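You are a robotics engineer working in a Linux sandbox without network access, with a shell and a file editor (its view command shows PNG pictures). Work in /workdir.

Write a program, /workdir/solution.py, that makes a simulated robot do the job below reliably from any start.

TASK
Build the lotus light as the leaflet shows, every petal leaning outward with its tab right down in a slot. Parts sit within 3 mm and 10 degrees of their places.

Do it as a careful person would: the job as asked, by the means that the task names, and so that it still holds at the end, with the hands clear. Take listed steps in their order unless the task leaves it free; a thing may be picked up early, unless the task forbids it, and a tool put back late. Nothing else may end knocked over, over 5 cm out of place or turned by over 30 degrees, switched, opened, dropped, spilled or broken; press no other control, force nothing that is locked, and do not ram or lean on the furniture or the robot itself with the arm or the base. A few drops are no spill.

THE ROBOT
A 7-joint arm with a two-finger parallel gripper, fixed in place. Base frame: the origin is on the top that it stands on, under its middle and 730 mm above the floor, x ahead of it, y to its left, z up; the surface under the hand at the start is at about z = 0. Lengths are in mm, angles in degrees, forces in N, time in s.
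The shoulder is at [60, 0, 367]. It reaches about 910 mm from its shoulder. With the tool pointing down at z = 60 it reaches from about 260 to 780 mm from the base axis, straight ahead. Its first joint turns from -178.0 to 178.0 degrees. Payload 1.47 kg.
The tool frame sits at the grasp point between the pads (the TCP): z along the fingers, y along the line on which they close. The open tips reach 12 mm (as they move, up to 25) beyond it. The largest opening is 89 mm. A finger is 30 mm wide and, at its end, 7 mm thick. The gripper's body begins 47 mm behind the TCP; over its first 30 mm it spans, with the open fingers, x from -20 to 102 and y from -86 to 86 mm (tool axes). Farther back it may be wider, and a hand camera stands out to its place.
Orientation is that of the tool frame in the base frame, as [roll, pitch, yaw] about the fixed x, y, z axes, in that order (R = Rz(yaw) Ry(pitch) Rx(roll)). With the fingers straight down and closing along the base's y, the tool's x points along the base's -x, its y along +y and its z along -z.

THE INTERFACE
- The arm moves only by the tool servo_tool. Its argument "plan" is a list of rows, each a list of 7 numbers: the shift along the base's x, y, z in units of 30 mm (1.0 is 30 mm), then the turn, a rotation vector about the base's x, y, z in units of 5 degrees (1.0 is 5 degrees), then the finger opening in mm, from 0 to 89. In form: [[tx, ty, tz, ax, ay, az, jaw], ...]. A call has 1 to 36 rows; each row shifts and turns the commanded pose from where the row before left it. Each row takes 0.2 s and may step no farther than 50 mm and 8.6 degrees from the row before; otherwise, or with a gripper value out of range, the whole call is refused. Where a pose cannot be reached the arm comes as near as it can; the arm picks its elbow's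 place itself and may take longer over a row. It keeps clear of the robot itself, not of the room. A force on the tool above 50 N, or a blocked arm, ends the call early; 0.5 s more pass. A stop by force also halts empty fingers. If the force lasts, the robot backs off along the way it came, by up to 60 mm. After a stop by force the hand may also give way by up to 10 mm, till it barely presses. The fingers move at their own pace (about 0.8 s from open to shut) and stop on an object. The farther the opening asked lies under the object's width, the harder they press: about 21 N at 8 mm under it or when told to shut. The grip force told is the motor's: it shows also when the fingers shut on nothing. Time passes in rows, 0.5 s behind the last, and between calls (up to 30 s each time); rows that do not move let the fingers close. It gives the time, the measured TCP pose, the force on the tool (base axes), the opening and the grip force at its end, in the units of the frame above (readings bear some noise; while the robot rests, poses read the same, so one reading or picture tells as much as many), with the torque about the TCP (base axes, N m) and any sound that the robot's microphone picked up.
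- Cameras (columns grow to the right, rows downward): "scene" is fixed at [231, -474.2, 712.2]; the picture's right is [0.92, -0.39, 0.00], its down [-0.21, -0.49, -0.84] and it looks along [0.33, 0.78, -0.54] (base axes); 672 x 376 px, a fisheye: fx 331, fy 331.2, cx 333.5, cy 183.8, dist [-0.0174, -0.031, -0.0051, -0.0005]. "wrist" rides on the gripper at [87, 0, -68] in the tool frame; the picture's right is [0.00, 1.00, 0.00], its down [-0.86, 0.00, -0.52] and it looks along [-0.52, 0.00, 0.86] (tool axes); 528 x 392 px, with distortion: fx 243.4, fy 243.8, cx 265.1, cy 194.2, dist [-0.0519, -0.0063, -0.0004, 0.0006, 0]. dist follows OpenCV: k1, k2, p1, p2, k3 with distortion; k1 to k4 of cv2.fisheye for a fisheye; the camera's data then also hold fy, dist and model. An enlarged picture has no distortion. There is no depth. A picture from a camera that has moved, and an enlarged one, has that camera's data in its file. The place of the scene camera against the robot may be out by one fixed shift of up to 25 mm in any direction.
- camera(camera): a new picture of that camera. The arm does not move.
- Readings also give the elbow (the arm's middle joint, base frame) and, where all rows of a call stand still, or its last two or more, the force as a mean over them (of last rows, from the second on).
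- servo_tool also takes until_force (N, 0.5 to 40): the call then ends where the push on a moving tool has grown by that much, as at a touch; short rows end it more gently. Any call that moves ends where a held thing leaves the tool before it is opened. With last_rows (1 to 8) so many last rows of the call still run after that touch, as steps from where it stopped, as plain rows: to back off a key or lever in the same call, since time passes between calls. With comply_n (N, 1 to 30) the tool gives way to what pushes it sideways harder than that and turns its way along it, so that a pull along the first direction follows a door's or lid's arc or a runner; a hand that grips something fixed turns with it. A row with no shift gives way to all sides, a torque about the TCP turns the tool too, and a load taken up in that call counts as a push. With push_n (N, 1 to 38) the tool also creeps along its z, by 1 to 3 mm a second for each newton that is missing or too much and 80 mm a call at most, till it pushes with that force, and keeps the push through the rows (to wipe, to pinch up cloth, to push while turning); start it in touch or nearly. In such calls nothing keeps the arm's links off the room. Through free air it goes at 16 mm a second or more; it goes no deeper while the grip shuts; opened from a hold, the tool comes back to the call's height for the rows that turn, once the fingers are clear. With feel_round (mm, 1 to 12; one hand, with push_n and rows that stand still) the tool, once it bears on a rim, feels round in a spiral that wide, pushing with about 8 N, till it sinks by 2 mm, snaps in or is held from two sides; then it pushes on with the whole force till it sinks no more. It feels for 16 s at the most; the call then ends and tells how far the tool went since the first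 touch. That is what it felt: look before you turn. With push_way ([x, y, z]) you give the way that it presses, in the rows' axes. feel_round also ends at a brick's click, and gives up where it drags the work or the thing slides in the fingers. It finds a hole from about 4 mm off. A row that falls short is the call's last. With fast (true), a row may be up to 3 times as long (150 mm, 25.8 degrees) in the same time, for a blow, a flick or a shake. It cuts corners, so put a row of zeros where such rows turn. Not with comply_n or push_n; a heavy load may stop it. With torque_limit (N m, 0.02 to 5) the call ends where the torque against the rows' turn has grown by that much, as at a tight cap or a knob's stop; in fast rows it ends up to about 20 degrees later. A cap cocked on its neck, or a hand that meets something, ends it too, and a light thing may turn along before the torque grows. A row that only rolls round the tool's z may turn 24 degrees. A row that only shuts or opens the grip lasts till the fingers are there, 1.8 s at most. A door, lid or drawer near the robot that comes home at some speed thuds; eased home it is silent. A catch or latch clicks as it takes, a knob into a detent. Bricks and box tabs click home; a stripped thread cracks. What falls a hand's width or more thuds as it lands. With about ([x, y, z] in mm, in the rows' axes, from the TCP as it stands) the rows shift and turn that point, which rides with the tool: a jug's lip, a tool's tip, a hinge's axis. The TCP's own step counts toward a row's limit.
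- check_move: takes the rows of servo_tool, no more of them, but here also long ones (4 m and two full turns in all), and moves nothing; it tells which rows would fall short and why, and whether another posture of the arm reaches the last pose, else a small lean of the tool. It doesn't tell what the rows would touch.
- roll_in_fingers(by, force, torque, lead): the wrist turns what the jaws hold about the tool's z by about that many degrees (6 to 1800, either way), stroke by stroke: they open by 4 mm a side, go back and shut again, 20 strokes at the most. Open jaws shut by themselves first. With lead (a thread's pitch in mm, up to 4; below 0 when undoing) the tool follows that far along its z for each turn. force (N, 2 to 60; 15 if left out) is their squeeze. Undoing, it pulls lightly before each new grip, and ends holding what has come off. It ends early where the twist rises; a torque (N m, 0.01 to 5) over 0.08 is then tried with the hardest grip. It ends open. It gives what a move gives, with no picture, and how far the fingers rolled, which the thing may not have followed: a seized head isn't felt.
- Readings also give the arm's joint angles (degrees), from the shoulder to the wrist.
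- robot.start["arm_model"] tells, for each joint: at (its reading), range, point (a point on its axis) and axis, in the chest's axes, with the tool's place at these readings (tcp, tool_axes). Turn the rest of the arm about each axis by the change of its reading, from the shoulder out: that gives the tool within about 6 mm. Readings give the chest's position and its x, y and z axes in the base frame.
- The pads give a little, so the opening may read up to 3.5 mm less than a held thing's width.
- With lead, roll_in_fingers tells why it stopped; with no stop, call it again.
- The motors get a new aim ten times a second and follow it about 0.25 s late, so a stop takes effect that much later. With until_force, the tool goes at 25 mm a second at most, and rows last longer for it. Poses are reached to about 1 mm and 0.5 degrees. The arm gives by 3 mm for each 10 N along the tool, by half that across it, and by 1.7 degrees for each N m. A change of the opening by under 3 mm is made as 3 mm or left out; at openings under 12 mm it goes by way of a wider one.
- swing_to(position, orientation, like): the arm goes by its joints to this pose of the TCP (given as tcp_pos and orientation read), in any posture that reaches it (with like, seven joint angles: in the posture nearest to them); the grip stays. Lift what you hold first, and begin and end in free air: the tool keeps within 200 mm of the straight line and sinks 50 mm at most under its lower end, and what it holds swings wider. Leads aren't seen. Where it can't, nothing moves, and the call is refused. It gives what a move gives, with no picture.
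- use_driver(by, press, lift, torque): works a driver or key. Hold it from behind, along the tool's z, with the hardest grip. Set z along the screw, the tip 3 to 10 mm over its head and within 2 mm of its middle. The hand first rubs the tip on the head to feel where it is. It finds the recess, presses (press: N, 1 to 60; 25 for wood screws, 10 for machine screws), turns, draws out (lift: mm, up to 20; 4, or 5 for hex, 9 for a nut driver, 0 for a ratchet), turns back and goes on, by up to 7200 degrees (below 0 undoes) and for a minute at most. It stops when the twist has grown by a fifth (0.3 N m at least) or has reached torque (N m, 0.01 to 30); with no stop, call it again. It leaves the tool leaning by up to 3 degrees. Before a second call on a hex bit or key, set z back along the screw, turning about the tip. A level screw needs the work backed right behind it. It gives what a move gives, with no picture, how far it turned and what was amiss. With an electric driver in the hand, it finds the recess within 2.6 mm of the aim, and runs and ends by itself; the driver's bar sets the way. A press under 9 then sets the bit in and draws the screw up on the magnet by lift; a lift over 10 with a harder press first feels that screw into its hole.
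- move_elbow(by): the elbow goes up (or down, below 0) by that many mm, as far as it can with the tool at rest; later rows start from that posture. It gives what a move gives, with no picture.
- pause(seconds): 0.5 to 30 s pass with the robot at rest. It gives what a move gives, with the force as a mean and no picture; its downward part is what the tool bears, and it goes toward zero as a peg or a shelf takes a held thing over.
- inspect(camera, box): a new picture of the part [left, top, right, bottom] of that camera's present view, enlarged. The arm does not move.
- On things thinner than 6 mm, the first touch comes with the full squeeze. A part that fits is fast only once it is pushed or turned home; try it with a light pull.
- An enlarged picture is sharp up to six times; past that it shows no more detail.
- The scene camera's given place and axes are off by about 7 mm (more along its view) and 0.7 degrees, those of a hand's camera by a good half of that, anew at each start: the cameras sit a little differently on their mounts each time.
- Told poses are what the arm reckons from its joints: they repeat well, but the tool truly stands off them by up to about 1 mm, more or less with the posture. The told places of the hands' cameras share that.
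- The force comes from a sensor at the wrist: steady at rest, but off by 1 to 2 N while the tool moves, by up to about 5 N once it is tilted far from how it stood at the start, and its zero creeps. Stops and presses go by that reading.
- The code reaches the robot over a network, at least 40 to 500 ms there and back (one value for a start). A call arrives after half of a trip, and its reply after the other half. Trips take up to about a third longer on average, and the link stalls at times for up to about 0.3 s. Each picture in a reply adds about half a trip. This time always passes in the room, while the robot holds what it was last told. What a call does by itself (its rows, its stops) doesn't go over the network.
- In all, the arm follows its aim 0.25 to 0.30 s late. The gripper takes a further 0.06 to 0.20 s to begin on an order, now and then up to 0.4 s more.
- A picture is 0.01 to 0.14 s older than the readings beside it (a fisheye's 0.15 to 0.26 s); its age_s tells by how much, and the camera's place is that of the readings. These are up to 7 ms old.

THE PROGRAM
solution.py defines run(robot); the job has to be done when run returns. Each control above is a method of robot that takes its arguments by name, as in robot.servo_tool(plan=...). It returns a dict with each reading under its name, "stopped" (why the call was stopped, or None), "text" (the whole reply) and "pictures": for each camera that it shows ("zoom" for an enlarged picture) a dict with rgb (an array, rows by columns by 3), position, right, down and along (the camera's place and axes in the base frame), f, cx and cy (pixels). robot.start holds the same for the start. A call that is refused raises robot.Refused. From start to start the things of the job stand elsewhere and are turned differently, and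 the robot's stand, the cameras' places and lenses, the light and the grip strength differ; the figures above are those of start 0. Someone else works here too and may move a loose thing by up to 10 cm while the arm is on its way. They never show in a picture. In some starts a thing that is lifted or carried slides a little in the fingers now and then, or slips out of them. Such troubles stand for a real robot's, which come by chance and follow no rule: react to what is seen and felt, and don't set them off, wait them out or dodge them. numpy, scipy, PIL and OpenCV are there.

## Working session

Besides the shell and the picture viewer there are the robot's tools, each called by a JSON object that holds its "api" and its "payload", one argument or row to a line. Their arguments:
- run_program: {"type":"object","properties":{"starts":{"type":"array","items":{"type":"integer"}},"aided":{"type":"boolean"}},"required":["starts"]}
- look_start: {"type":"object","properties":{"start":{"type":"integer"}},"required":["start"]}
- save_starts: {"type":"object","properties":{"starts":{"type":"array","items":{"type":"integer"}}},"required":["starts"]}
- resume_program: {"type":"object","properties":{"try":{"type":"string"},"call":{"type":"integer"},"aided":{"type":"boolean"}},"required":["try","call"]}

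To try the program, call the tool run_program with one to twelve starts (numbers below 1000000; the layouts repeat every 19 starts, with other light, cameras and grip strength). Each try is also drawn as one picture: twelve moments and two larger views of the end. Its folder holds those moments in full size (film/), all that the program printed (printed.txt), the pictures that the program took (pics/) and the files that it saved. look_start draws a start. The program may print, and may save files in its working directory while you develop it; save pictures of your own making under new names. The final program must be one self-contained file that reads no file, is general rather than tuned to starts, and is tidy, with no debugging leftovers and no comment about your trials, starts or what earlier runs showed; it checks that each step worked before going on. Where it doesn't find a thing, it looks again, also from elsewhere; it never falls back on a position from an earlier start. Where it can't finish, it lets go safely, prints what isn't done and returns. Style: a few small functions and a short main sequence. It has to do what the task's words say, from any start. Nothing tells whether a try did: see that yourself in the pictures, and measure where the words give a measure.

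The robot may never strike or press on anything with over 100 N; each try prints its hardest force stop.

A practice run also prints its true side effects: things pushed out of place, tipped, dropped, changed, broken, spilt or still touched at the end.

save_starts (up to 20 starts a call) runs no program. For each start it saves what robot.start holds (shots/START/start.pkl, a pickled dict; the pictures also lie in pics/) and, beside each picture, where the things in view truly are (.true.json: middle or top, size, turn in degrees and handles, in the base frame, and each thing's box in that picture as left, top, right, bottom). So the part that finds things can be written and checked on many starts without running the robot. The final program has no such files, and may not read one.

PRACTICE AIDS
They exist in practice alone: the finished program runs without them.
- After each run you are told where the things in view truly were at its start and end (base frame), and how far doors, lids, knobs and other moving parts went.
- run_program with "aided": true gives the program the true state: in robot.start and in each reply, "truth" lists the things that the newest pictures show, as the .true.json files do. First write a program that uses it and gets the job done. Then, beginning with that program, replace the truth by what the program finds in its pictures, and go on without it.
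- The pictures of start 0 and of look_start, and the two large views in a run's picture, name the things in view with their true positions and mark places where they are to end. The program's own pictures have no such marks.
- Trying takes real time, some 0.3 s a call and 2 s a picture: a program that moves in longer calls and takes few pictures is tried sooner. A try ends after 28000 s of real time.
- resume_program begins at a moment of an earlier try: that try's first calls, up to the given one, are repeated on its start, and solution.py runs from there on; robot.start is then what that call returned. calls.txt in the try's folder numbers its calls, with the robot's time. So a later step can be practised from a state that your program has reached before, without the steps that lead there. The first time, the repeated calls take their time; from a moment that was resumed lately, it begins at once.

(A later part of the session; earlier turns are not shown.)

```bash
cd /workdir; cat src/d_arm.py src/e_job.py
```

```text
# ---------------------------------------------------------------- the arm and the room

DOWN = turn('y', 180)
HOVER = 190


class Trouble(Exception):
    """A step could not be done."""


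def fingertip(width):
    """How far the fingertips reach beyond the TCP."""
    return np.sqrt(55 ** 2 - (width / 2 - 8.9) ** 2) - 30


def finger_boxes(width):
    tip, y = fingertip(width), width / 2
    one = np.array([[[-15.5, y, tip - 41], [15.5, y + 7, tip]], [[-8, y, tip - 41], [8, y + 13, tip - 9.5]],
                    [[-14, y, tip - 62], [14, y + 24, tip - 28]]])
    other = one * [1, -1, 1]
    return np.r_[one, np.sort(other, axis=1)]


def hand_boxes(width):
    y = width / 2 + 45
    return np.r_[finger_boxes(width), [[[-26, -y, -95], [26, y, -44]], [[-42, -60, -170], [42, 60, -70]],
                                       [[-61, -20, -130], [-28, 20, -80]], [[30, -30, -112], [117, 30, -62]]]]


def hand_points(width):
    """Points on the hand's surface, closest together at the fingertips."""
    counts = [(9, 3, 7), (5, 3, 5), (3, 2, 2)] * 2 + [(3, 5, 3)] * 4
    return np.concatenate([grid(*map(np.linspace, low, high, count))
                           for (low, high), count in zip(hand_boxes(width), counts)])


def solid(T, low, high, is_round=False):
    low, high = np.array(low, float), np.array(high, float)
    return inv(T @ pose((low + high) / 2)), (high - low) / 2, is_round


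def hand_solids(width):
    return [solid(shift(), *box) for box in hand_boxes(width)]


def distance(points, solids):
    """Distance of each point from the nearest of some boxes and upright cylinders."""
    nearest = np.full(points.shape[:-1], np.inf)
    for inverse, half, is_round in solids:
        local = np.abs(placed(inverse, points))
        if is_round:
            local[..., 0], local[..., 1] = norm(local[..., :2], axis=-1), 0
        nearest = np.minimum(nearest, (local - half).max(-1))
    return nearest


def clearance(poses, points, solids):
    """For poses close to each other: how far the points placed by each keep from the solids (12 at most)."""
    near = points[distance(placed(poses.mean(0), points), solids) < 24]
    return distance(placed(poses, near), solids).min(-1, initial=12)


TABLE = solid(shift(), (-2e3, -2e3, -500), (2e3, 2e3, 0))
MOUNT = [solid(shift(), (-170, -137, 0), (140, 218, 104)), solid(shift(-110, 175), (-50, -50, 0), (50, 50, 2e3), True)]
TRUNK = [solid(shift(60), (-75, -75, 0), (75, 75, 300), True), solid(shift(60), (-110, -110, 280), (110, 110, 450), True)]


def furniture(board, leaflet):
    """The walls, the leaflet, and the board with its racks."""
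    racks = [((-75, y - 11, 0), (55, y + 11, 22)) for y in (260, -230)]
    racks += [((-120, y - 11, 0), (100, y + 11, 22)) for y in (370, -330)]
    walls = [((340, -2e3, 0), (900, 2e3, 2e3)), ((-2e3, -900, 0), (2e3, -575, 2e3))]
    return ([solid(board, *box) for box in [((-161, -401, -50), (161, 401, 6))] + racks + walls]
            + [solid(leaflet @ SLOPE, (-5, -216, -260), (335, 216, 5))])


class Arm:
    """Moves the arm and reckons its postures. Stretched upright, its joints turn about z and y by turns."""

    def __init__(self, robot):
        self.robot, self.reading, model = robot, robot.start, robot.start['arm_model']
        chest, self.limits = np.array(robot.start['chest position']), np.array(model['range']).T
        self.axes, self.points = unit(np.array(model['axis'])), np.array(model['point']) + chest
        self.tool = pose(model['tcp'] + chest, Rotation.from_matrix(np.array(model['tool_axes']).T).as_matrix())
        self.tool, self.points = (rows[0] for rows in self.forward(-np.array([model['at']])))
        self.axes = np.eye(3)[[2, 1, 2, 1, 2, 1, 2]]
        self.aim, self.opening, self.slip = self.pose, min(89, self.width), None

    @property
    def pose(self):
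        rotation = Rotation.from_euler('xyz', self.reading['orientation'], degrees=True)
        return pose(self.reading['tcp_pos'], rotation.as_matrix())

    @property
    def width(self):
        return self.reading['width']

    @property
    def joints(self):
        return np.array(self.reading['joint angles'])

    def forward(self, joints):
        """Tool poses and joint places for rows of joint angles."""
        turns = twist(np.concatenate([np.zeros(joints.shape + (3,)), joints[..., None] * self.axes], -1))
        links = pose(self.points) @ turns @ pose(-self.points)
        for i in range(1, 7):
            links[:, i] = links[:, i - 1] @ links[:, i]
        return links[:, 6] @ self.tool, placed(links, self.points[:, None])[:, :, 0]

    def inverse(self, target):
        """Joint angles for a tool pose, two rows for each step of the last joint, and which rows are real."""
        def frame(a, b):
            b = unit(b - dot(a, b) * a)
            return np.stack([a, b, np.cross(a, b)], -1)

        roll, sign = grid(np.arange(-171, 172, 3), (1, -1)).T
        shoulder, elbow, wrist, flange = self.points[[0, 3, 4, 6]]
        moved = target @ inv(self.tool) @ pose(flange) @ turn('z', -roll) @ pose(-flange)
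        upper, fore, reach = elbow - shoulder, wrist - elbow, placed(moved, [wrist])[:, 0] - shoulder
        fold = (norm(reach, axis=1) ** 2 - upper @ upper - fore @ fore) / (2 * norm(upper) * norm(fore))
        bend = np.degrees(np.arccos(fold.clip(-1, 1)) + np.arctan2(*upper[::2]) - np.arctan2(*fore[::2]))
        bent = turn('y', bend)[:, :3, :3]
        before, after = frame(unit(upper + bent @ fore), bent[..., 2]), frame(unit(reach), moved[:, :3, 1])
        square = (-dot(bent[..., 2], before[..., 0]) * dot(moved[:, :3, 1], after[..., 0])
                  / (dot(bent[..., 2], before[..., 1]) * dot(moved[:, :3, 1], after[..., 1]) + 1e-9))[:, 0]
        swivel = turn('x', sign * np.degrees(np.arccos(square.clip(-1, 1))))[:, :3, :3]
        R = after @ swivel @ inv(before)
        W, way = inv(R @ bent) @ moved[:, :3, :3], np.where(R[:, 2, 0] > 0, -1, 1)
        q = np.degrees([np.arctan2(way * R[:, 1, 2], way * R[:, 0, 2]), way * np.arccos(R[:, 2, 2].clip(-1, 1)),
                        np.arctan2(way * R[:, 2, 1], -way * R[:, 2, 0]),
                        np.arctan2(-W[:, 0, 1], W[:, 1, 1]), np.arctan2(-W[:, 2, 0], W[:, 2, 2])])
        return np.c_[q[:3].T, bend, q[3:].T, roll], (np.abs(fold) < 0.98) & (np.abs(square) < 1)

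    def link_gap(self, joints, solids):
        """Least distance of the arm's links from the solids and of its wrist from its own trunk."""
        T, places = self.forward(joints)
        chain = np.concatenate([places[:, [2, 3, 4, 6]], placed(T, [[0, 0, -170]])], 1)
        spheres = np.concatenate([chain[:, :-1] + t * np.diff(chain, axis=1) for t in (0, 0.33, 0.67)], 1)
        return np.minimum(distance(spheres, solids).min(1) - 60, distance(chain[:, 2:], TRUNK).min(1) - 40)

    def postures(self, path, solids, spare=3, near=(), pull=0.1):
        """Postures for the last pose of a short path, from which all of it can be followed; easy ones first.

        spare: so many degrees are left in each joint, and so many millimetres round each link.
        near, pull: postures to keep close to, and how much that matters.
        """
        cost, before = 0, None
        for target in path:
            joints, real = self.inverse(target)
            room = np.c_[joints - self.limits[0], self.limits[1] - joints, np.zeros(len(joints))]
            real &= (room[:, :-1] > spare).all(1) & np.isfinite(cost)
            if before is not None:
                real &= np.abs(joints - before)[:, 3:].max(1) < 35
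            if not real.any():
                return []
            room[real, -1] = self.link_gap(joints[real], solids)
            _, lift, swivel, _, twirl, wrist, _ = np.abs(joints).T
            strain = (swivel * (0.2 + lift / 60) + 0.3 * np.minimum(twirl, 70) + 4 * np.maximum(0, 25 - wrist)
                      + 0.2 * (np.maximum(0, 25 - room) ** 2).sum(1))
            cost, before = np.where(real & (room[:, -1] > spare), np.maximum(cost, strain), np.inf), joints
        if len(near):
            cost += pull * np.min([apart(joints, other) for other in near], axis=0)
        chosen = []
        for q in joints[cost.argsort()[:np.isfinite(cost).sum()]]:
            if all(np.abs(q - other)[4:].max() > 35 for other in chosen):
                chosen.append(q)
        return chosen

    def rows(self, poses):
        """The rows of a plan that leads the tool from pose to pose."""
        return np.c_[np.diff(poses[:, :3, 3], axis=0) / 30, rotation_vector(poses[1:] @ inv(poses[:-1])) / 5,
                     np.full(len(poses) - 1, self.opening)].tolist()

    def note(self, reading, target):
        """Keeps the outcome of a move, and the place where a held thing seemed to slip."""
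        self.reading = reading
        self.aim = self.pose if reading['stopped'] else target.copy()
        if self.slipped:
            self.slip = self.pose[:3, 3]

    @property
    def slipped(self):
        return 'left the tool' in (self.reading['stopped'] or '')

    def move(self, target, opening=None, step=45, **guard):
        """Goes straight to the target; tells whether it got there."""
        self.opening = self.opening if opening is None else float(opening)
        for _ in range(3):
            count = max(norm((target - self.aim)[:3, 3]) / step, norm(rotation_vector(target @ inv(self.aim))) / 8)
            plan = self.rows(straight(self.aim, target, min(int(count) + 1, 36)))
            self.note(self.robot.servo_tool(plan=plan, **guard), target)
            self.aim[:3, 3] += 0.4 * (self.pose - self.aim)[:3, 3]
            if not self.slipped:
                break
        return norm((self.pose - target)[:3, 3]) < 2.5

    def grip(self, opening):
        self.move(self.aim, opening)

    def settle(self):
        """Waits till the fingers have come to rest; a springy part makes them hunt for a while."""
        widths = [self.width]
        while len(widths) < 3 or np.ptp(widths[-3:]) > 0.6 and len(widths) < 12:
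            self.reading = self.robot.pause(seconds=0.5)
            widths.append(self.width)

    def load(self):
        """The downward force on the tool at rest."""
        self.reading = self.robot.pause(seconds=0.7)
        return -self.reading['mean force'][2]

    def can_reach(self, *targets):
        """Whether the arm, from its present posture, can go straight to each of the targets in turn."""
        rows = [self.rows(straight(*ends, 12)) for ends in zip((self.aim, *targets), targets)]
        return 'fall short' not in self.robot.check_move(plan=sum(rows, []))['text']

    def swing(self, joints):
        """Goes by the joints to a posture; tells whether the robot took the order."""
        target = self.forward(joints[None])[0][0]
        angles = Rotation.from_matrix(target[:3, :3]).as_euler('xyz', degrees=True)
        try:
            self.note(self.robot.swing_to(position=target[:3, 3].tolist(), orientation=angles.tolist(),
                                          like=joints.tolist()), target)
        except self.robot.Refused:
            return False
        if norm((self.pose - target)[:3, 3]) > 20 and not self.slipped:
            raise Trouble('the arm was stopped on its way')
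        return not self.slipped

    def glide(self, start, goal):
        """Goes evenly in all joints from posture to posture, by swings short enough to keep to that path."""
        way = np.abs(goal - start).max()
        if way > 90 or not self.swing(goal):
            if way < 10:
                raise Trouble('the arm did not get to its next place')
            self.glide(start, (start + goal) / 2)
            self.glide((start + goal) / 2, goal)

    def travel(self, goal, solids, load):
        """Goes to a posture by the shortest of some routes that keeps clear of the solids."""
        def drawn_in(joints, shoulder):
            wrist = self.forward(joints[None])[1][0, 4] - self.points[0]
            return np.r_[np.degrees(np.arctan2(wrist[1], wrist[0])), shoulder, 0, 135, joints[4:]]

        def gap(stops):
            joints = np.concatenate([np.linspace(a, b, 25) for a, b in zip(stops, stops[1:])])
            tool = placed(self.forward(joints)[0], points)
            return min(self.link_gap(joints, solids).min(), distance(tool, solids + TRUNK).min())

        start, points = self.joints, np.r_[hand_points(self.width)[::3], load]
        routes = [[start, goal]]
        for shoulder in (-10, -30, -50):
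            first, last = drawn_in(start, shoulder), drawn_in(goal, shoulder)
            routes += [[start, *stops, goal] for stops in ([(first + last) / 2], [first], [last], [first, last])]
        routes.sort(key=lambda stops: np.abs(np.diff(stops, axis=0)).max(1).sum() + 20 * len(stops))
        at_ends = min(gap([start, start]), gap([goal, goal]))
        for margin in (min(25, at_ends - 2), min(5, at_ends - 5)):
            for stops in routes:
                if gap(stops) > margin:
                    for leg in zip(stops, stops[1:]):
                        self.glide(*leg)
                    return
        raise Trouble('the arm found no way to its next place')


def apart(joints, others):
    """How far two postures differ; the hand's own roll hardly counts."""
    return np.abs(joints - others) @ [1, 1, 1, 1, 1, 1, 0.2]


def straight(start, end, count):
    """Evenly spaced poses from one pose to another."""
    steps = twist(np.linspace(0, np.r_[(end - start)[:3, 3], rotation_vector(end @ inv(start))], count + 1))
    return pose(start[:3, 3] + steps[:, :3, 3], steps[:, :3, :3] @ start[:3, :3])


def raised(T, height):
    return pose(np.multiply.outer(height, (0, 0, 1))) @ T


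def hovering(T):
    return raised(T, max(HOVER - T[2, 3], 0))


def lean(hand):
    return np.degrees(np.arccos(np.clip(-hand[2, 2], -1, 1)))

# ---------------------------------------------------------------- looking

class Bench:
    """What is known of the workplace, and the looks that keep it up to date."""

    def __init__(self, robot):
        self.arm = Arm(robot)
        self.eye = Eye(robot.start['pictures']['wrist'], robot.start['tcp_pos'])
        self.fixed, self.loose, self.seated = [TABLE] + MOUNT, [], []
        self.board = self.leaflet = self.base = self.held = self.hold = self.focus = None
        self.searched, self.disturbed, self.setbacks, self.fumbles = [], [], 0, 0

    def solids(self):
        if self.base is None:
            return self.fixed
        return self.fixed + [solid(self.base, (-65, -65, -20), (65, 65, 0), True),
                             solid(self.base, (-85, -85, -20), (85, 85, -14), True)]

    def things(self, but=None):
        """Each known part with its pose."""
        return ([thing for thing in self.loose if thing is not but]
                + [(part, self.base @ seat @ part.settled) for part, seat in self.seated])

    def free_seats(self, part, T):
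        """Poses of the empty seats that no other part lies over; those far from the robot first."""
< truncated lines 314-337 >
...rms)

    def travel(self, joints):
        """Rises clear of the parts, then swings to a posture."""
        if self.arm.pose[2, 3] < HOVER - 5:
            self.arm.move(hovering(self.arm.aim))
        load = placed(self.held[1], self.held[0].cloud[::20]) if self.held else np.zeros((0, 3))
        self.arm.travel(joints, self.solids() + [solid(shift(), (-2e3, -2e3, 0), (2e3, 2e3, 95))], load)

    def lifted(self, hand, toward):
        """This pose, raised till the hand and its load clear what stands on the way toward a point."""
        way, (part, in_hand) = np.linspace(hand[:2, 3], toward[:2], 12), self.held
        tops = [placed(T, kind.cloud)[:, 2].max() for kind, T in self.things() if norm(way - T[:2, 3], axis=1).min() < 90]
        lowest = placed(hand, np.r_[placed(in_hand, part.cloud), hand_points(self.arm.width)])[:, 2].min()
        return raised(hand, max(0, max(tops + [self.base[2, 3]]) + 11 - lowest))

    def skim(self, hand):
        """Carries the held part low and straight to a place above this pose, if it need hardly be turned."""
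        arm = self.arm
        path = [self.lifted(arm.aim, hand[:3, 3]), self.lifted(hand, arm.aim[:3, 3])]
        if norm(rotation_vector(inv(hand) @ arm.aim)) > 25 or not arm.can_reach(*path, hand):
            return False
        for stop in path:
            arm.move(stop, step=25)
        return True

    def approach(self, hand, near):
        """Goes to a place above this pose, in a posture near one of some; tells whether it can go down from there."""
        for joints in self.postures(hand, 3, near, 0.4)[:3]:
            with suppress(Trouble):
                self.travel(joints)
                if self.arm.can_reach(hand):
                    return True
        return False

    def photo(self, point, radius):
        """An enlarged picture of what lies within a radius of a point."""
        eye, hand = self.eye, self.arm.pose
        local = placed(inv(hand @ self.camera_in_hand), point)[0]
        half = eye.size / 2 * np.clip(2 * eye.f * radius / norm(local) / eye.size[1], 1 / 6, 1)
        middle = np.clip(local[:2] / local[2] * eye.f + eye.middle, half, eye.size - half)
        reply = self.arm.robot.inspect(camera='wrist', box=np.r_[middle - half, middle + half].tolist())
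        return View(reply['pictures']['zoom'], hand, self.arm.width, eye)

    @cached_property
    def camera_in_hand(self):
        start = self.arm.robot.start
        rotation = Rotation.from_euler('xyz', start['orientation'], degrees=True).as_matrix()
        picture = start['pictures']['wrist']
        return inv(pose(start['tcp_pos'], rotation)) @ pose(picture['position'], camera_axes(picture))

    def look(self, point, radius, away, headings, count, leans=(15, 0, 30, -15)):
        """Pictures of a point from the first few headings that the arm can take."""
        views, taken = [], []
        ray = self.camera_in_hand[:3, 3] + away * np.array([-0.26, 0, 0.966])
        for heading, lean in product(headings, leans):
            if len(views) == count or any(abs((heading - other + 180) % 360 - 180) < 40 for other in taken):
                continue
            hand = pose(point) @ turn('z', heading) @ turn('y', -lean) @ DOWN @ pose(-ray)
            postures = self.gap(hand[None], 60)[0] > 10 and self.arm.postures([hand], self.solids(), 8, [self.arm.joints])
            if postures:
                with suppress(Trouble):
                    self.travel(postures[0])
                    views.append(self.photo(point, radius))
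                    taken.append(heading)
        return views

    def find_workplace(self):
        """Finds the base, the board and the leaflet, and learns the camera's errors."""
        self.arm.grip(20)
        views = []
        for headings in ((-55, 0, 55), (-85, -28, 28, 85)):
            for heading in headings:
                self.travel(np.array([heading, -29, 0, 127, 0, 72, 0], float))
                views.append(self.photo(placed(self.arm.pose @ self.camera_in_hand, [0, 0, 400])[0], 400))
            self.eye.grey = board_hue(views)
            self.base = find_base(views)
            if self.base is not None:
                break
        else:
            raise Trouble('the lotus base was not found')
        self.map_room(views)
        self.calibrate()
        self.map_room(views)

    def map_room(self, views):
        x, y = self.base[:2, 3]
        seeds = [shift(x, y) @ turn('z', yaw) @ shift(35) for yaw in range(-90, 90, 6)]
        board = search(BOARD, seeds, views, (25, 25, 0, 0, 0, 3), rounds=14)[0]
        self.board = board @ turn('z', 180 * (board[:2, 0] @ board[:2, 3] < 0))
        seeds = [self.board @ shift(175, y) for y in range(-150, 151, 25)]
        self.leaflet = search(LEAFLET, seeds, views, (10, 12, 0, 0, 0, 1.5))[0]
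        self.track_board(views, (10, 10, 0, 0, 0, 2))

    def track_board(self, views, doubt=(2, 2, 0, 0, 0, 0.3)):
        self.board = refine(BOARD, self.board, views, doubt, reaches=(16, 12, 8, 5))[0]
        self.fixed = [TABLE] + MOUNT + furniture(self.board, self.leaflet)

    def calibrate(self):
        """Finds the camera's true mount and the base's pose from looks round the base."""
        centre = self.base[:3, 3]
        headings = np.degrees(np.arctan2(centre[1], centre[0])) + np.array([-140, -65, 65, 140, 180, 100, -100, 20, -20])
        views = self.look(centre, 80, 250, headings, 4, leans=(12, 0, -12))
        views += self.look(centre, 80, 250, headings[::-1], 2, leans=(-14, 28))
        fits = []
        for view in views:
            seeds = fits[:1] and [fits[0][1]] or [self.base @ turn('z', yaw) for yaw in range(0, 72, 6)]
            T = search(BASE, seeds, [view], (4, 4, 2, 0, 0, 2))[0]
            T, quality = refine(BASE, T, [view], (5, 5, 5, 1, 1, 3))
            if quality > 0.5:
                fits.append((view, T))
        if len(fits) < 3:
            raise Trouble('the slots of the base could not be made out')
        marks, mount, base = BASE.edges[0][::7], self.eye.mount, fits[0][1]
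        base = shift(*base[:2, 3], 26) @ turn('z', rotation_vector(base)[2])
        pixels = [view.project(placed(T, marks)) for view, T in fits]

        def misfit(x):
            self.eye.mount, self.base = mount @ twist(x[:6]), base @ shift(*x[6:9]) @ turn('z', x[9])
            errors = [view.project(placed(self.base, marks)) - seen for (view, _), seen in zip(fits, pixels)]
            return np.r_[np.ravel(errors) / 2, x[:6] / [5, 5, 5, 1, 1, 1], x[8] / 0.1]
        self.cal = misfit(least_squares(misfit, np.zeros(10), diff_step=None, x_scale=[1, 1, 1, .2, .2, .2, 1, 1, 1, 1]).x)

    def survey(self, spot):
        """Looks at the table round a spot and notes what lies there."""
        spot, facing = np.r_[spot[:2], 25], rotation_vector(self.board)[2] - 90
        views = self.look(spot, 185, 400, facing + np.array([-55, 0, 55, -95, 95, -135, 135, 180]), 3)
        self.loose = [(part, T) for part, T in self.loose if norm(T[:2, 3] - spot[:2]) > 170]
        self.searched.append(spot)
        if len(views) < 2:
            return
        self.track_board(views)
        if norm(spot - self.base[:3, 3]) < 60:
            self.review(views)
        cloud = spot + grid(range(-230, 231, 7), range(-230, 231, 7), range(-16, 45, 15))
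        cloud = cloud[(distance(cloud, self.solids()) > 0) & (placed(inv(self.board), cloud)[:, 1] < 590)]
        for part in (PINK, WHITE, LIGHT)[:2 if any(kind is LIGHT for kind, _ in self.seated) else 3]:
            known = self.things() + [(LEAFLET, self.leaflet)]
            self.loose += [(part, T) for T in detect(part, views, cloud, known, self.solids())]
        DEBUG('survey', spot, [[p.name, inv(self.board) @ T] for p, T in self.loose])

    def review(self, views):
        """Finds the base anew, and which of its seats are properly filled."""
        if not self.track_base(views):
            flower, around = Flower(self.seated), grid(range(-120, 121, 15), range(-120, 121, 15), [0])
            seeds = np.concatenate([pose(around) @ self.base @ turn('z', yaw) for yaw in range(-36, 36, 9)])
            seeds = search(flower, seeds[np.argsort(-match(flower, seeds, views))[:8]], views, (6, 6, 0, 0, 0, 4), 3)
            T, quality = best(refine(flower, T, views, (5, 5, 0.5, 0, 0, 4)) for T in seeds)
            DEBUG('  found base', inv(self.base) @ T, quality)
            if quality < 0.4:
                raise Trouble('the lotus base was lost from view')
            self.base = T
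        seats = [(LIGHT, SEATS[LIGHT][0])] + [(part, seat) for part in (PINK, WHITE) for seat in SEATS[part]]
        self.seated = [(part, seat) for part, seat in seats if match(part, self.base @ seat, views) > 0.2]
        for view in views:  # each view is brought in line with the flower as a whole
            T, quality = refine(Flower(self.seated), self.base, [view], (2, 2, 2, 0.3, 0.3, 1), self.loose)
            if quality > 0.5:
                view.told = self.base @ inv(T) @ view.told
        self.seated = [(part, seat) for part, seat in self.seated if self.sits(part, seat, views)]

    def track_base(self, views):
        """Corrects the base's pose by its own edges, else by those of its parts; tells whether it was seen."""
        held = [(self.held[0], self.arm.pose @ self.held[1])] if self.held else []
        for shape, others in ((BASE, self.things()), (Flower(self.seated), self.loose)):
            T, quality = refine(shape, self.base, views, (1.5, 1.5, 0.4, 0.1, 0.1, 1), others + held)
            DEBUG('  base', inv(self.base) @ T, quality)
            if quality > 0.55:
                self.base = T
                return True
        return False

    def sits(self, part, seat, views):
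        """Whether the pictures show a part right down in its seat."""
        home = self.base @ seat @ part.settled
        others = [(BASE, self.base)] + [(kind, T) for kind, T in self.things() if norm((T - home)[:3, 3]) > 5]
        fits = [refine(part, raised(home, height), views, (0.7, 0.7, 2, 2, 3, 2), others) for height in (0, 5)]
        T, quality = best(fits)
        off = inv(home) @ T
        DEBUG('  sits', part.name, off, quality)
        return quality > 0.45 and norm(off[:3, 3]) < 2.2 and norm(rotation_vector(off)) < 7

    def measure_held(self, view=None):
        """Corrects where the held part is in the hand, without a view by a close look; tells whether it was seen.

        A petal narrows to the fingers' opening, so its width in the picture tells how far away it is.
        """
        (part, before), hand, width = self.held, self.arm.pose, self.arm.width
        squeeze, others = min(1, width / part.width) if part.soft else 1, [(BASE, self.base)] + self.things()

        def fit(start, doubt=(5, 1, 5, 4, 8, 4, 0.003), reaches=REACHES):
            T, quality = refine(part, start, [view], doubt, others, squeeze, reaches)
            x, y, z = placed(inv(hand) @ T, part.centre)[0]
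            return T, quality * (abs(x) < 22 and abs(y) < 2.5 and z < fingertip(width) + 3)

        if view:
            fits = [fit(hand @ before, (0.7, 0.7, 0.7, 2, 4, 2, 0.015), REACHES[first:]) for first in (0, 3)]
            if best(fits)[1] < 0.7:
                fits.append(fit(fit(hand @ before)[0]))
        else:
            view = self.photo(placed(hand @ before, (0, 0, 10))[0], 42)
            seeds = [hand @ before @ pivot(part, angle) for angle in range(-48, 49, 8)]
            fits = map(fit, [*seeds, *search(part, seeds, [view], (5, 0.3, 5, 3, 6, 3), keep=5)])
            fits = [fit(fit(T)[0]) for T, _ in sorted(fits, key=lambda pair: -pair[1])[:3]]
        T, quality = best(fits)
        DEBUG('  held', inv(hand @ before) @ T, quality, self.arm.width, self.arm.reading['finger_force'])
        if quality < part.clearness:
            return False
        self.held = part, inv(hand) @ T
        return True


def pivot(part, angle):
    """A turn of a part about the line between the points where it is held."""
    return pose(part.centre) @ turn('y', angle) @ pose(-part.centre)


def board_hue(views):
    """The hue of the dark board, which is the darkest of the table round the robot."""
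    table = grid(range(150, 650, 10), range(-600, 600, 10), [6])
    table = table[(norm(table, axis=1) < 650) & (distance(table, MOUNT) > 70)]
    samples = np.concatenate([sample(np.dstack([view.chroma, view.contrast[..., 0], view.clear]), view.project(table))
                              for view in views])
    samples = samples[samples[:, 3] > 0.99]
    return np.median(samples[samples[:, 2] < np.percentile(samples[:, 2], 25), :2], axis=0)


def find_base(views):
    places = pose(grid(range(100, 750, 15), range(-650, 650, 15), [26]))
    T = search(BASE, places[np.argsort(-match(BASE, places, views))[:5]], views, (8, 8, 0, 0, 0, 20))[0]
    return T if max(match(BASE, T, [view]) for view in views) > 0.5 else None


def detect(part, views, cloud, known, solids):
    """Poses of the parts of one kind that stand out at these candidate points."""
    def blot(shape, T):
        for view in views:
            outline = cv2.convexHull(np.int32(view.project(placed(T, shape.cloud)).clip(-9999, 9999)))
            cv2.fillConvexPoly(view.colours[part.colour], outline, 0.5)

    def buried(T):
        """How deep the part would be in the solids; the tab of an upright one may be in a slot."""
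        body = part.cloud[(part.cloud[:, 2] > -0.1) | (T[2, 2] < 0.9)]
        return -distance(placed(T, body), solids).min()

    def fit(start):
        T, quality = refine(part, start, views, (5, 5, 5, 10, 10, 10), others)
        apart = all(norm(placed(T, part.centre) - placed(U, kind.centre)) > 12 for kind, U in others)
        return T, quality * (apart and -40 < buried(T) < 5 + part.sunk - part.tab)

    for shape, T in known:
        blot(shape, T)
    found = []
    for _ in range(14):
        heat = np.array([sample(cv2.blur(v.colours[part.colour], (9, 9)), v.project(cloud), 0.5) for v in views])
        heat = heat.mean(0) + heat.min(0)
        if heat.max() < 1.25:
            break
        peak = cloud[heat.argmax()]
        cloud = cloud[norm(cloud - peak, axis=1) > 20]
        seeds = [pose(peak) @ attitude @ pose(-part.centre) for attitude in part.attitudes]
        others = known + [(part, T) for T in found]
        seeds = search(part, seeds, views, (7, 7, 7, 10, 10, 10), keep=3, rounds=11)
        if match(part, seeds[0], views) < 0.25:
            continue
        fits = [fit(T) for T in seeds]
        for change in 2 * part.lookalikes:
            fits.append(fit(best(fits)[0] @ pose(part.centre) @ change @ pose(-part.centre)))
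        T, quality = best(fits)
        DEBUG('detect', part.name, peak, T, [q for _, q in fits], match(part, T, views), buried(T))
        if quality > 0.5 and match(part, T, views) > 0.25:
            found.append(raised(T, buried(T) if 0 < buried(T) < 5 else 0))
            blot(part, T)
    return found
```

```bash
cd /workdir; cat src/f_plan.py
```

```text
# ---------------------------------------------------------------- choosing a grasp

PAD_SPOTS = grid((-12, -8.5, -5, 0, 6), (3, 4.5, 6, 9))

# A way to take a part: the hand's pose on it, and postures in which the arm can set it down.
Plan = namedtuple('Plan', 'thing hold grasp onward')


def plans(bench, thing, goals, options, slack):
    """Grasps that leave the hand room where a part lies and at one of the goals, each with its merit.

    options: (cost, hold, turn of the hand about the hold) to choose from.
    slack: by so much the fingers may cut into their usual margin where the part lies.
    """
    def worth(gap):
        return np.where(gap > 0.6, 0.35 * np.log(gap.clip(0.6, 4)), -np.inf)

    (part, T), (side, depth), ranked = thing, PAD_SPOTS.T, []
    firmness = np.log(depth) + 0.5 * np.log(np.minimum(15.5 - np.abs(side), 9))
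    for cost, hold, attitude in options:
        hand = hold.frame @ attitude @ DOWN
        within_lean = [goal for goal in goals if lean(goal @ hand) < 76]
        if within_lean and lean(T @ hand) < 63:
            cost += hold.cost + (lean(T @ hand) / 50) ** 2 + 0.3 * min(bench.setbacks, 4) * RANDOM.random()
            ranked.append((cost, hold, hand, within_lean))
    for cost, hold, hand, within_lean in sorted(ranked, key=lambda option: option[0]):
        grasps = hand @ pose(np.c_[-side, 0 * side, depth - fingertip(hold.width)])
        fits = clearance(inv(grasps), part.cloud, hand_solids(hold.width + 1.5)) > -slack
        merit = np.where(fits, firmness - cost, -np.inf)
        if fits.any():
            merit += worth(bench.gap(T @ grasps, hold.opening, thing) + slack)
            merit[bench.gap(T @ grasps, hold.opening) + slack < 0.6] = -np.inf
        if np.isinf(merit.max()) or not bench.postures(T @ grasps[merit.argmax()], 7):
            continue
        for goal in within_lean:
            total = merit + worth(bench.gap(goal @ grasps, 0.9 * hold.width, thing))
            grasp = grasps[total.argmax()]
            onward = np.isfinite(total.max()) and bench.postures(goal @ grasp, 10)[:2]
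            taking = onward and bench.postures(T @ grasp, 5, onward, 0.4)
            if taking:
                yield Plan(thing, hold, grasp, onward), total.max() - apart(taking[0], onward).min() / 600
                break


def plans_to_seat(bench, thing, slack=0):
    """Grasps that let the camera watch the part go into its seat."""
    part = thing[0]
    options = [(((angle + 5) / 32) ** 2, part.holds[0], spin @ turn('y', -angle))
               for spin, angle in product(part.spins, part.leans)]
    return plans(bench, thing, bench.free_seats(*thing), options, slack)


def plans_in_order(bench, thing, slack):
    """Plans that seat the part at once; then those that lay it down handier, by any grasp."""
    part = thing[0]
    yield plans_to_seat(bench, thing, slack)
    options = [(0, hold, spin @ turn('y', angle) @ turn('z', flip))
               for hold, spin, angle, flip in product(part.holds, part.spins, range(0, 360, 10), (0, 180))]
    for goals in resting_poses(bench, *thing):
        yield plans(bench, thing, goals, options, slack)


def resting_poses(bench, part, T):
    """Groups of poses just above free places on the board: the part comes to lie handy, or else as it is now."""
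    def above(place, attitude):
        goal = place @ attitude @ pose(-part.centre)
        return raised(goal, 9 - placed(goal, part.cloud)[:, 2].min())

    def free(spot):
        taken = [placed(U, kind.centre)[0] for kind, U in bench.things() if U is not T]
        return (all(norm(other - spot) > 85 for other in taken) and norm(spot - bench.base[:3, 3]) > 170
                and distance(spot + ring(50, 10), bench.solids()).min() > 0)

    def handy(place):
        return any(plans_to_seat(bench, (part, raised(above(place, turn('y', part.rests[0][0])), -3))))

    spots = placed(bench.board, grid(range(-110, 111, 55), (-275, -220, -165, -110, 110, 165, 195, 250, 305), [0]))
    spots = sorted(filter(free, spots), key=lambda spot: abs(norm(spot) - 430) + 0.3 * norm(spot - T[:3, 3]))
    places = [pose(spot) @ turn('z', np.degrees(np.arctan2(spot[1], spot[0])) + yaw)
              for spot in spots[:5] for yaw in (90, -90, 135, -135)]
    places = list(islice(filter(handy, places), 4)) or places[:8]
    as_it_is = turn('z', -np.degrees(np.arctan2(-T[0, 1], T[1, 1]))) @ pose(rotation=T[:3, :3])
    return [[above(place, attitude) for attitude in group for place in places]
            for group in [turn('y', tilts) for tilts in part.rests] + [[as_it_is]]]


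def choose(bench, part):
    """The plan for the next part of this kind; first those that lie on the base, then upright ones."""
    def on_base(thing):
        return norm(placed(inv(bench.base) @ thing[1], thing[0].cloud)[:, :2], axis=1).min() < 75

    things = [thing for thing in bench.loose if thing[0] is part]
    things.sort(key=lambda thing: round(-3 * thing[1][2, 2]) + 0.3 * bench.setbacks * RANDOM.random())
    for group in (filter(on_base, things), filterfalse(on_base, things)):
        for slack, thing in product((0, 0.8, 1.6)[bench.setbacks % 2:], group):
            bench.focus = thing[1][:3, 3]
            for found in plans_in_order(bench, thing, slack):
                if found := list(islice(found, 6)):
                    return best(found)[0]
    raise Trouble(f'no way was found to take hold of a {part.name}')
```

```bash
cd /workdir; cat src/g_steps.py; cat dev/z_dev.py dev/z_log.py dev/z_full.py dev/z_drop.py dev/build.sh dev/res.sh dev/f.sh dev/v.py
```

```text
# ---------------------------------------------------------------- the steps of the job

def find(bench, part):
    """Looks for all loose parts of a kind, first where the kit keeps them, then all over the table."""
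    kept = {LIGHT: (60, -60), PINK: (-5, 310), WHITE: (-5, -280)}[part]
    elsewhere = sorted(product((-180, 40), (-440, -220, 220, 440)), key=lambda spot: norm(np.subtract(spot, kept)))
    for x, y in [kept, inv(bench.board)[:2] @ bench.base[:, 3], *elsewhere, (-180, 0), (140, 0)]:
        spot = placed(bench.board, (x, y, 25))[0]
        known = sum(kind is part for kind, _ in bench.things())
        if known < part.count and all(norm(spot - other) > 60 for other in bench.searched):
            bench.survey(spot)
    if not any(kind is part for kind, _ in bench.loose):
        raise Trouble(f'no {part.name} was found')


def close_on(arm, part, hold):
    """Takes hold. A petal's blade is to be held lightly bent, which narrows its tab; if it springs flat, anew."""
    for attempt, squeeze in enumerate((10, 8, 8)):
        if attempt:
            arm.grip(hold.width + 4)
        arm.grip(max(hold.width - squeeze, 0))
        arm.settle()
        DEBUG('  closed', arm.width, arm.reading['finger_force'], arm.reading['force'])
        if not part.soft or hold is not part.holds[0] or arm.reading['finger_force'] < 12:
            return


def check_held(bench):
    """A springy part makes the fingers hunt, so a slack grip is felt more than once."""
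    arm, part = bench.arm, bench.held[0]
    DEBUG('  grip', bench.arm.opening, bench.arm.width, bench.arm.reading['finger_force'])
    for _ in range(3):
        if arm.reading['finger_force'] > 0.8:
            return
        arm.settle()
    bench.focus = arm.pose[:3, 3] if arm.slip is None else arm.slip
    release(bench)
    raise Trouble(f'the {part.name} has left the fingers')


def look_at_held(bench):
    """Checks the grip and finds the part in the fingers; tells whether the camera can watch it go into a seat."""
    check_held(bench)
    return bench.hold is bench.held[0].holds[0] and bench.measure_held() and in_sight(*bench.held)


def in_sight(part, in_hand):
    """Whether the camera sees the foot of a part that is held so."""
    angle = np.degrees(np.arctan2(-in_hand[0, 2], -in_hand[2, 2]))
    return (in_hand[1, 1] > 0.9 or not part.soft) and part.leans[0] - 8 < angle < part.leans[-1] + 6


def draw_out(bench, unloaded):
    """Lifts the gripped part a little. A tab that sticks in its slot would take the board along."""
    arm, part, start = bench.arm, bench.held[0], bench.arm.aim
    arm.move(raised(start, 18), step=3)
    if arm.load() - unloaded > 1.2:
        arm.move(start, step=2)
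        release(bench)
        raise Trouble(f'the {part.name} did not come free')


def pick(bench, plan):
    """Takes a part from above, after two looks to see that it still lies there."""
    arm, (part, T), grasp = bench.arm, plan.thing, plan.grasp
    if not bench.approach(T @ grasp, plan.onward):
        raise Trouble(f'the {part.name} is out of reach')
    others = bench.things(plan.thing) + [(BASE, bench.base)]
    for height in (HOVER - (T @ grasp)[2, 3], 45):
        arm.move(raised(T @ grasp, height), plan.hold.opening)
        T, quality = refine(part, T, [bench.photo(placed(T, (8, 0, 20))[0], 52)], (1, 1, 0.7, 1, 1, 1), others)
        DEBUG('  seen', inv(plan.thing[1]) @ T, quality)
        if quality < 0.45:
            raise Trouble(f'the {part.name} is no longer where it was')
    unloaded = arm.load()
    if not arm.move(T @ grasp, until_force=3):
        raise Trouble(f'the fingers met something on the way to the {part.name}')
    bench.loose = [other for other in bench.loose if other is not plan.thing]
    close_on(arm, part, plan.hold)
    in_hand = inv(arm.pose) @ T
    in_hand[1, 3] -= (in_hand @ plan.hold.frame)[1, 3]  # the jaws centre what they grip
    bench.held, bench.hold, bench.fumbles, arm.slip = (part, in_hand), plan.hold, 0, None
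    draw_out(bench, unloaded)
    arm.move(bench.lifted(arm.aim, arm.aim[:3, 3]), step=20)


def has_room(bench, goal, wider=0):
    """Whether the hand has room to hold its part at the goal, and to open there by so much more."""
    hand, width = goal @ inv(bench.held[1]), 0.83 * bench.hold.width
    return lean(hand) < 80 and all(bench.gap(hand[None], width + more)[0] > -0.5 for more in {0, wider})


def carry(bench, goals, wider=0):
    """Brings the held part above the first goal that the hand has room at, and gives that goal."""
    for goal in goals:
        hand = goal @ inv(bench.held[1])
        if has_room(bench, goal, wider) and (bench.skim(hand) or bench.approach(hand, [bench.arm.joints])):
            return goal
    return None


def release(bench, wider=-2):
    arm = bench.arm
    arm.grip(bench.hold.opening + wider)
    bench.held = None
    arm.move(raised(arm.aim, 40), step=12)


def foot_offset(bench, seat):
    """Looks at the held part and its seat; gives where the part's foot is from the seat's mouth."""
    part = bench.held[0]
    check_held(bench)
    mouth = seat @ shift(z=part.sunk - part.tab)
    view = bench.photo(placed(bench.base @ mouth, (4, 0, 14))[0], 44)
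    if not bench.measure_held(view):
        raise Trouble(f'the {part.name} could not be made out in the fingers')
    bench.track_base([view])
    foot = bench.arm.pose @ bench.held[1] @ shift(z=-part.tab)
    DEBUG('  foot', inv(bench.base @ mouth) @ foot, bench.arm.reading['force'])
    return (inv(bench.base @ seat) @ foot)[:3, 3] - (0, 0, part.sunk - part.tab)


def lower(bench, seat, height, step, force=4):
    """Gently brings the held part in line with its seat, with its foot so high above the seat's mouth."""
    (part, in_hand), goal = bench.held, bench.base @ seat
    if not (in_sight(part, in_hand) and has_room(bench, raised(goal, 1))):
        raise Trouble(f'the {part.name} has slid in the fingers')
    if not bench.arm.move(raised(goal, part.sunk + height) @ inv(in_hand), step=step, until_force=force) and height > 0:
        raise Trouble(f'the {part.name} could not be brought over its seat')


def enter(bench, seat):
    """Lines the held part up over its seat by eye, dips it in and pushes it home; tells whether it got there."""
    sunk = bench.held[0].sunk
    for _ in range(3):
        lower(bench, seat, 2.5, 5)
        offset = foot_offset(bench, seat)
        if norm(offset[:2]) < 0.9:
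            break
    if norm(offset[:2]) > 2:
        raise Trouble(f'the {bench.held[0].name} could not be lined up with its seat')
    for depth, step, force in ((4, 1.5, 3), (sunk + 1.5, 3, 3), (sunk + 1.5, 2, 6)):
        lower(bench, seat, -depth, step, force)
        offset = foot_offset(bench, seat)
        if offset[2] > -1.2 or norm(offset[:2]) > 2.5:
            return False
        if offset[2] < 1.5 - sunk:
            return True
    return False


def insert(bench, seat):
    """Puts the held part right down into the seat below it, lets go and checks it."""
    arm, part = bench.arm, bench.held[0]
    if not bench.track_base([bench.photo(bench.base[:3, 3], 85)]):
        bench.survey(bench.base[:3, 3])
        raise Trouble('the base was not where it had been')
    lower(bench, seat, 12, 5)
    foot_offset(bench, seat)
    for outward in (-0.2, -0.9, 0.5, -1.6, 1.2):
        if enter(bench, seat @ shift(outward)):
            break
        arm.move(raised(arm.aim, 6), step=3)
    else:
        raise Trouble(f'the {part.name} did not go into its seat')
    DEBUG('  home', inv(bench.base @ seat) @ arm.pose @ bench.held[1], arm.reading['force'], arm.width, arm.reading['finger_force'])
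    release(bench)
    views = [bench.photo(placed(bench.base @ seat, (4, 0, 22))[0], 55)]
    bench.seated.append((part, seat))
    bench.track_base(views)
    if not bench.sits(part, seat, views):
        bench.seated.pop()
        raise Trouble(f'the {part.name} does not sit right')


def lay_down(bench):
    """Lays the held part on a free place of the board."""
    arm, (part, in_hand) = bench.arm, bench.held
    groups = resting_poses(bench, part, arm.pose @ in_hand)
    goal = carry(bench, [raised(goal, height) for goals in groups for height in (0, 6, 15) for goal in goals], 25)
    if goal is None:
        raise Trouble(f'no place was found to lay the {part.name} down')
    check_held(bench)
    DEBUG('lay', inv(bench.board) @ goal, lean(goal @ inv(in_hand)))
    arm.move(goal @ inv(in_hand), until_force=3)
    release(bench, 12)
    bench.disturbed.append(goal[:3, 3])


def place(bench):
    """Seats the held part if the camera can watch it go in; else lays it down for a better grasp."""
    arm, part = bench.arm, bench.held[0]
    watched = look_at_held(bench) and bench.fumbles < 3
    goal = carry(bench, bench.free_seats(part, arm.pose @ bench.held[1]) if watched else [])
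    DEBUG('place', part.name, bench.held[1], watched, goal is not None)
    if goal is None:
        bench.setbacks, bench.searched = bench.setbacks + 1, []
        lay_down(bench)
    else:
        bench.focus = bench.base[:3, 3]
        look_at_held(bench)
        insert(bench, inv(bench.base) @ goal)
        bench.setbacks = 0


def recover(bench):
    """After a mishap: draws the hand back, and notes the place of the work for a new look."""
    bench.setbacks, bench.fumbles, bench.searched = bench.setbacks + 1, bench.fumbles + 1, []
    near_base = norm((bench.focus - bench.base[:3, 3])[:2]) < 110
    bench.disturbed.append(bench.base[:3, 3] if near_base else bench.focus)
    if bench.held:
        bench.arm.move(bench.lifted(bench.arm.aim, bench.arm.aim[:3, 3]), step=5)


def missing(bench):
    return [part for part in SEATS for _ in range(part.count - sum(kind is part for kind, _ in bench.seated))]


def take_step(bench):
    """Does what is next: to set the held part down, to look where things may have changed, or to pick a part."""
    if bench.held:
        place(bench)
        if not missing(bench):
            bench.disturbed.append(bench.base[:3, 3])
    elif bench.disturbed:
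        spot = bench.disturbed[-1]
        bench.disturbed = [other for other in bench.disturbed if norm((other - spot)[:2]) > 40]
        bench.survey(spot)
    else:
        find(bench, missing(bench)[0])
        plan = choose(bench, missing(bench)[0])
        DEBUG('PICK', plan.thing[0].name, inv(bench.board) @ plan.thing[1], 'hold', [h is plan.hold for h in plan.thing[0].holds].index(True), inv(plan.grasp) @ plan.hold.frame @ DOWN, 'lean', lean(plan.thing[1] @ plan.grasp), time.process_time())
        pick(bench, plan)


def build(bench):
    """Seats part after part in the leaflet's order, until a last look shows them all in place."""
    bench.focus = bench.base[:3, 3]
    for _ in range(200):
        if not (missing(bench) or bench.disturbed) or bench.setbacks > 14:
            return
        try:
            take_step(bench)
        except Trouble as trouble:
            print(f'Looking again: {trouble}.')
            recover(bench)


def run(robot):
    bench = Bench(robot)
    try:
        bench.find_workplace()
        build(bench)
        if bench.held:
            lay_down(bench)
    except Trouble as trouble:
        print(f'Stopped: {trouble}.')
    bench.arm.move(hovering(bench.arm.aim))
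    left = ', '.join(part.name for part in missing(bench))
    print(f'Not in place: {left}.' if left else 'The lotus light is built.')

import pickle, time
np.set_printoptions(precision=2, suppress=True, linewidth=200)
def show(a):
    if isinstance(a,np.ndarray) and a.shape==(4,4): return f'{a[:3,3].round(2)}<{Rotation.from_matrix(a[:3,:3]).as_euler("ZYX",degrees=True).round(1)}'
    if isinstance(a,(float,np.floating)): return f'{a:.2f}'
    if isinstance(a,list): return '['+' '.join(map(show,a))+']'
    return str(a)
LOG=[None]
def DEBUG(*a): print(*map(show,a),file=LOG[0],flush=True)
LOG[0]=open('log.txt','w')
_print=print
def print(*a,**k):
    _print(*a,**k)
    if not k: _print('!!',*a,file=LOG[0],flush=True)
_photo=Bench.photo; _n=[0]
def photo(self,point,radius):
    v=_photo(self,point,radius); _n[0]+=1
    pickle.dump(dict(rgb=np.uint8(v.rgb),hand=v.hand,width=v.width,told=v.told,f=v.f,middle=v.middle,mount=self.eye.mount,grey=self.eye.grey,base=self.base,board=self.board,point=point,held=self.held and (self.held[0].name,self.held[1]),things=[(p.name,T) for p,T in self.things()],t=self.arm.reading['t']),open(f'v{_n[0]:03d}.pkl','wb')); DEBUG('photo',_n[0],self.arm.reading['t'],v.hand)
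    return v
Bench.photo=photo
_swing=Arm.swing
def swing(self,q):
    q0=self.joints; ok=_swing(self,q); e=np.abs(self.joints-q)[[1,3,4,5,6]].max()
    if not ok or e>12 or self.reading['stopped']: DEBUG('SWING',ok,q.round(),q0.round(),self.joints.round(),self.reading['stopped'])
    return ok
Arm.swing=swing
_move=Arm.move
def move(self,T,*a,**k):
    ok=_move(self,T,*a,**k); e=norm((self.pose-T)[:3,3]); s=self.reading['stopped']
    if s or e>2: DEBUG('  move',self.reading['t'],'short by',(self.pose-T)[:3,3],(s or '')[:70],[l[:150] for l in self.reading['text'].split('\n') if 'reach' in l or 'short' in l])
    return ok
Arm.move=move
_cr=Arm.can_reach
def can_reach(self,*T):
    ok=_cr(self,*T); DEBUG('  reach',len(T),ok,self.joints.round()); return ok
Arm.can_reach=can_reach
_glide=Arm.glide
def glide(self,a,b):
    if self.reading['finger_force']>0.8 and self.opening>22 and sys._getframe(1).f_code.co_name=='travel':
        P=self.forward(np.linspace(a,b,20))[0]; DEBUG('  leg',a.round(),b.round(),'z',P[:,2,3].min().round(),P[:,2,3].max().round(),'lean',round(max(map(lean,P))),'len',norm(np.diff(P[:,:3,3],axis=0),axis=1).sum().round(),norm((P[0]-P[-1])[:3,3]).round())
    _glide(self,a,b)
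Arm.glide=glide
import sys
_fw=Bench.find_workplace
def fw(b):
    _fw(b); DEBUG('base',b.base,'board',b.board,'leaflet',inv(b.board)@b.leaflet,'mount',b.eye.mount,'grey',b.eye.grey,'rms',np.sqrt(np.mean(b.cal[:-7]**2))*2,b.cal[-7:])
    pickle.dump(dict(base=b.base,board=b.board,leaflet=b.leaflet,start={k:v for k,v in b.arm.robot.start.items()}),open('state.pkl','wb'))
Bench.find_workplace=fw

# dev harness: lets go of parts on the way, as a slip would
_rng=np.random.default_rng(None); _left={}
def _drop(b):
    a=b.arm; o=a.opening; DEBUG('DROP',b.held[0].name,inv(b.board)@a.pose)
    a.robot.servo_tool(plan=[[0,0,0,0,0,0,min(89,a.width+14)]]); a.robot.pause(seconds=1.5)
    a.reading=a.robot.servo_tool(plan=[[0,0,0,0,0,0,o]]*3); a.reading=a.robot.pause(seconds=1); a.slip=a.pose[:3,3]; _left[b.held[0].name]-=1
_carry=carry
def carry(b,goals,wider=0):
    n=b.held[0].name; _left.setdefault(n,DROPS[n])
    if goals and not wider and _left[n]>0 and _rng.random()<PDROP[n]:
        hand=goals[0]@inv(b.held[1]); f=_rng.uniform(0.1,1.0)
        if b.held[0] is LIGHT:
            T=b.lifted(b.arm.aim,hand[:3,3]); b.arm.move(T); b.arm.move(shift(*(f*(hand-T)[:2,3]))@T,step=25); _drop(b)
        else:
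            P=b.postures(hand,3,[b.arm.joints],0.4)
            if P:
                b.arm.move(hovering(b.arm.aim)); q=b.arm.joints+f*(P[0]-b.arm.joints)
                with suppress(Trouble): b.travel(q); _drop(b)
    return _carry(b,goals,wider)
DROPS={'tea light':2,'pink petal':3,'white petal':3}; PDROP={'tea light':1,'pink petal':.5,'white petal':.5}
#!/bin/sh
cd /workdir; cat src/*.py dev/z_dev.py > dev/lotus.py
[ -n "$1" ] && cat src/*.py dev/z_dev.py dev/z_log.py dev/$1 > solution.py
exit 0
#!/bin/sh
for r in "$@"; do for d in /workdir/runs/$r*; do echo "== $(basename $d): picks $(grep -c PICK $d/log.txt) laydowns $(grep -c '^lay' $d/log.txt) rigid $(grep '  home' $d/log.txt | awk '$NF>12' | wc -l) drops $(grep -c DROP $d/log.txt) t $(grep '^photo' $d/log.txt | tail -1 | cut -d' ' -f3)"; grep -n "!!\|SWING True\|blocked\|would meet\|DROP" $d/log.txt | cut -c1-150 | sed 's/Looking again: //'; done; done
#!/bin/sh
# f.sh RUN from to [extra grep -v]
echo "== $1"; grep -n "" /workdir/runs/$1/log.txt | grep -v "survey\|detect\|SWING False\|  grip${4:+\\|$4}" | awk -F: -v a=$2 -v b=$3 '$1>=a && $1<=b' | sed 's/; the commanded pose is//; s/the force on the tool changed by as much as was aske/force/; s/ \[\]$//; s/  */ /g' | cut -c1-170
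from vis import *
run=sys.argv[1]; ids=[]
for a in sys.argv[2].split(','):
    a=a.split('-'); ids+=range(int(a[0]),int(a[-1])+1)
mode=sys.argv[3] if len(sys.argv)>3 else 'o'; tiles=[]; d0=glob.glob(f'/workdir/runs/{run}*')[0]
for i in ids:
    v=loadv(f'{d0}/v{i:03d}.pkl'); d=v.d
    try: n=pickle.load(open(f'{d0}/v{i+1:03d}.pkl','rb'))
    except Exception: n=d
    if 'r' in mode: tiles.append(label(bgr(v),i))
    if 'o' in mode:
        items=[(NAMES[k],T) for k,T in d['things']]+([(BASE,n['base'])] if n['base'] is not None else [])
        im=draw(v,items); h=n['held'] or d['held']
        if h and d['held']: im=draw(v,[(NAMES[h[0]],v.hand@h[1])],im,min(1,(v.width+1)/NAMES[h[0]].width))
        tiles.append(label(im,i))
    if 'c' in mode: tiles.append(cmap(v))
    if 'f' in mode: tiles.append(np.uint8(255*np.dstack([v.colours['cream'],v.colours['flame'],v.colours['flame']])))
n=int(sys.argv[4]) if len(sys.argv)>4 else 3
sheet(tiles,n,k=min(1,3.3/n))
```

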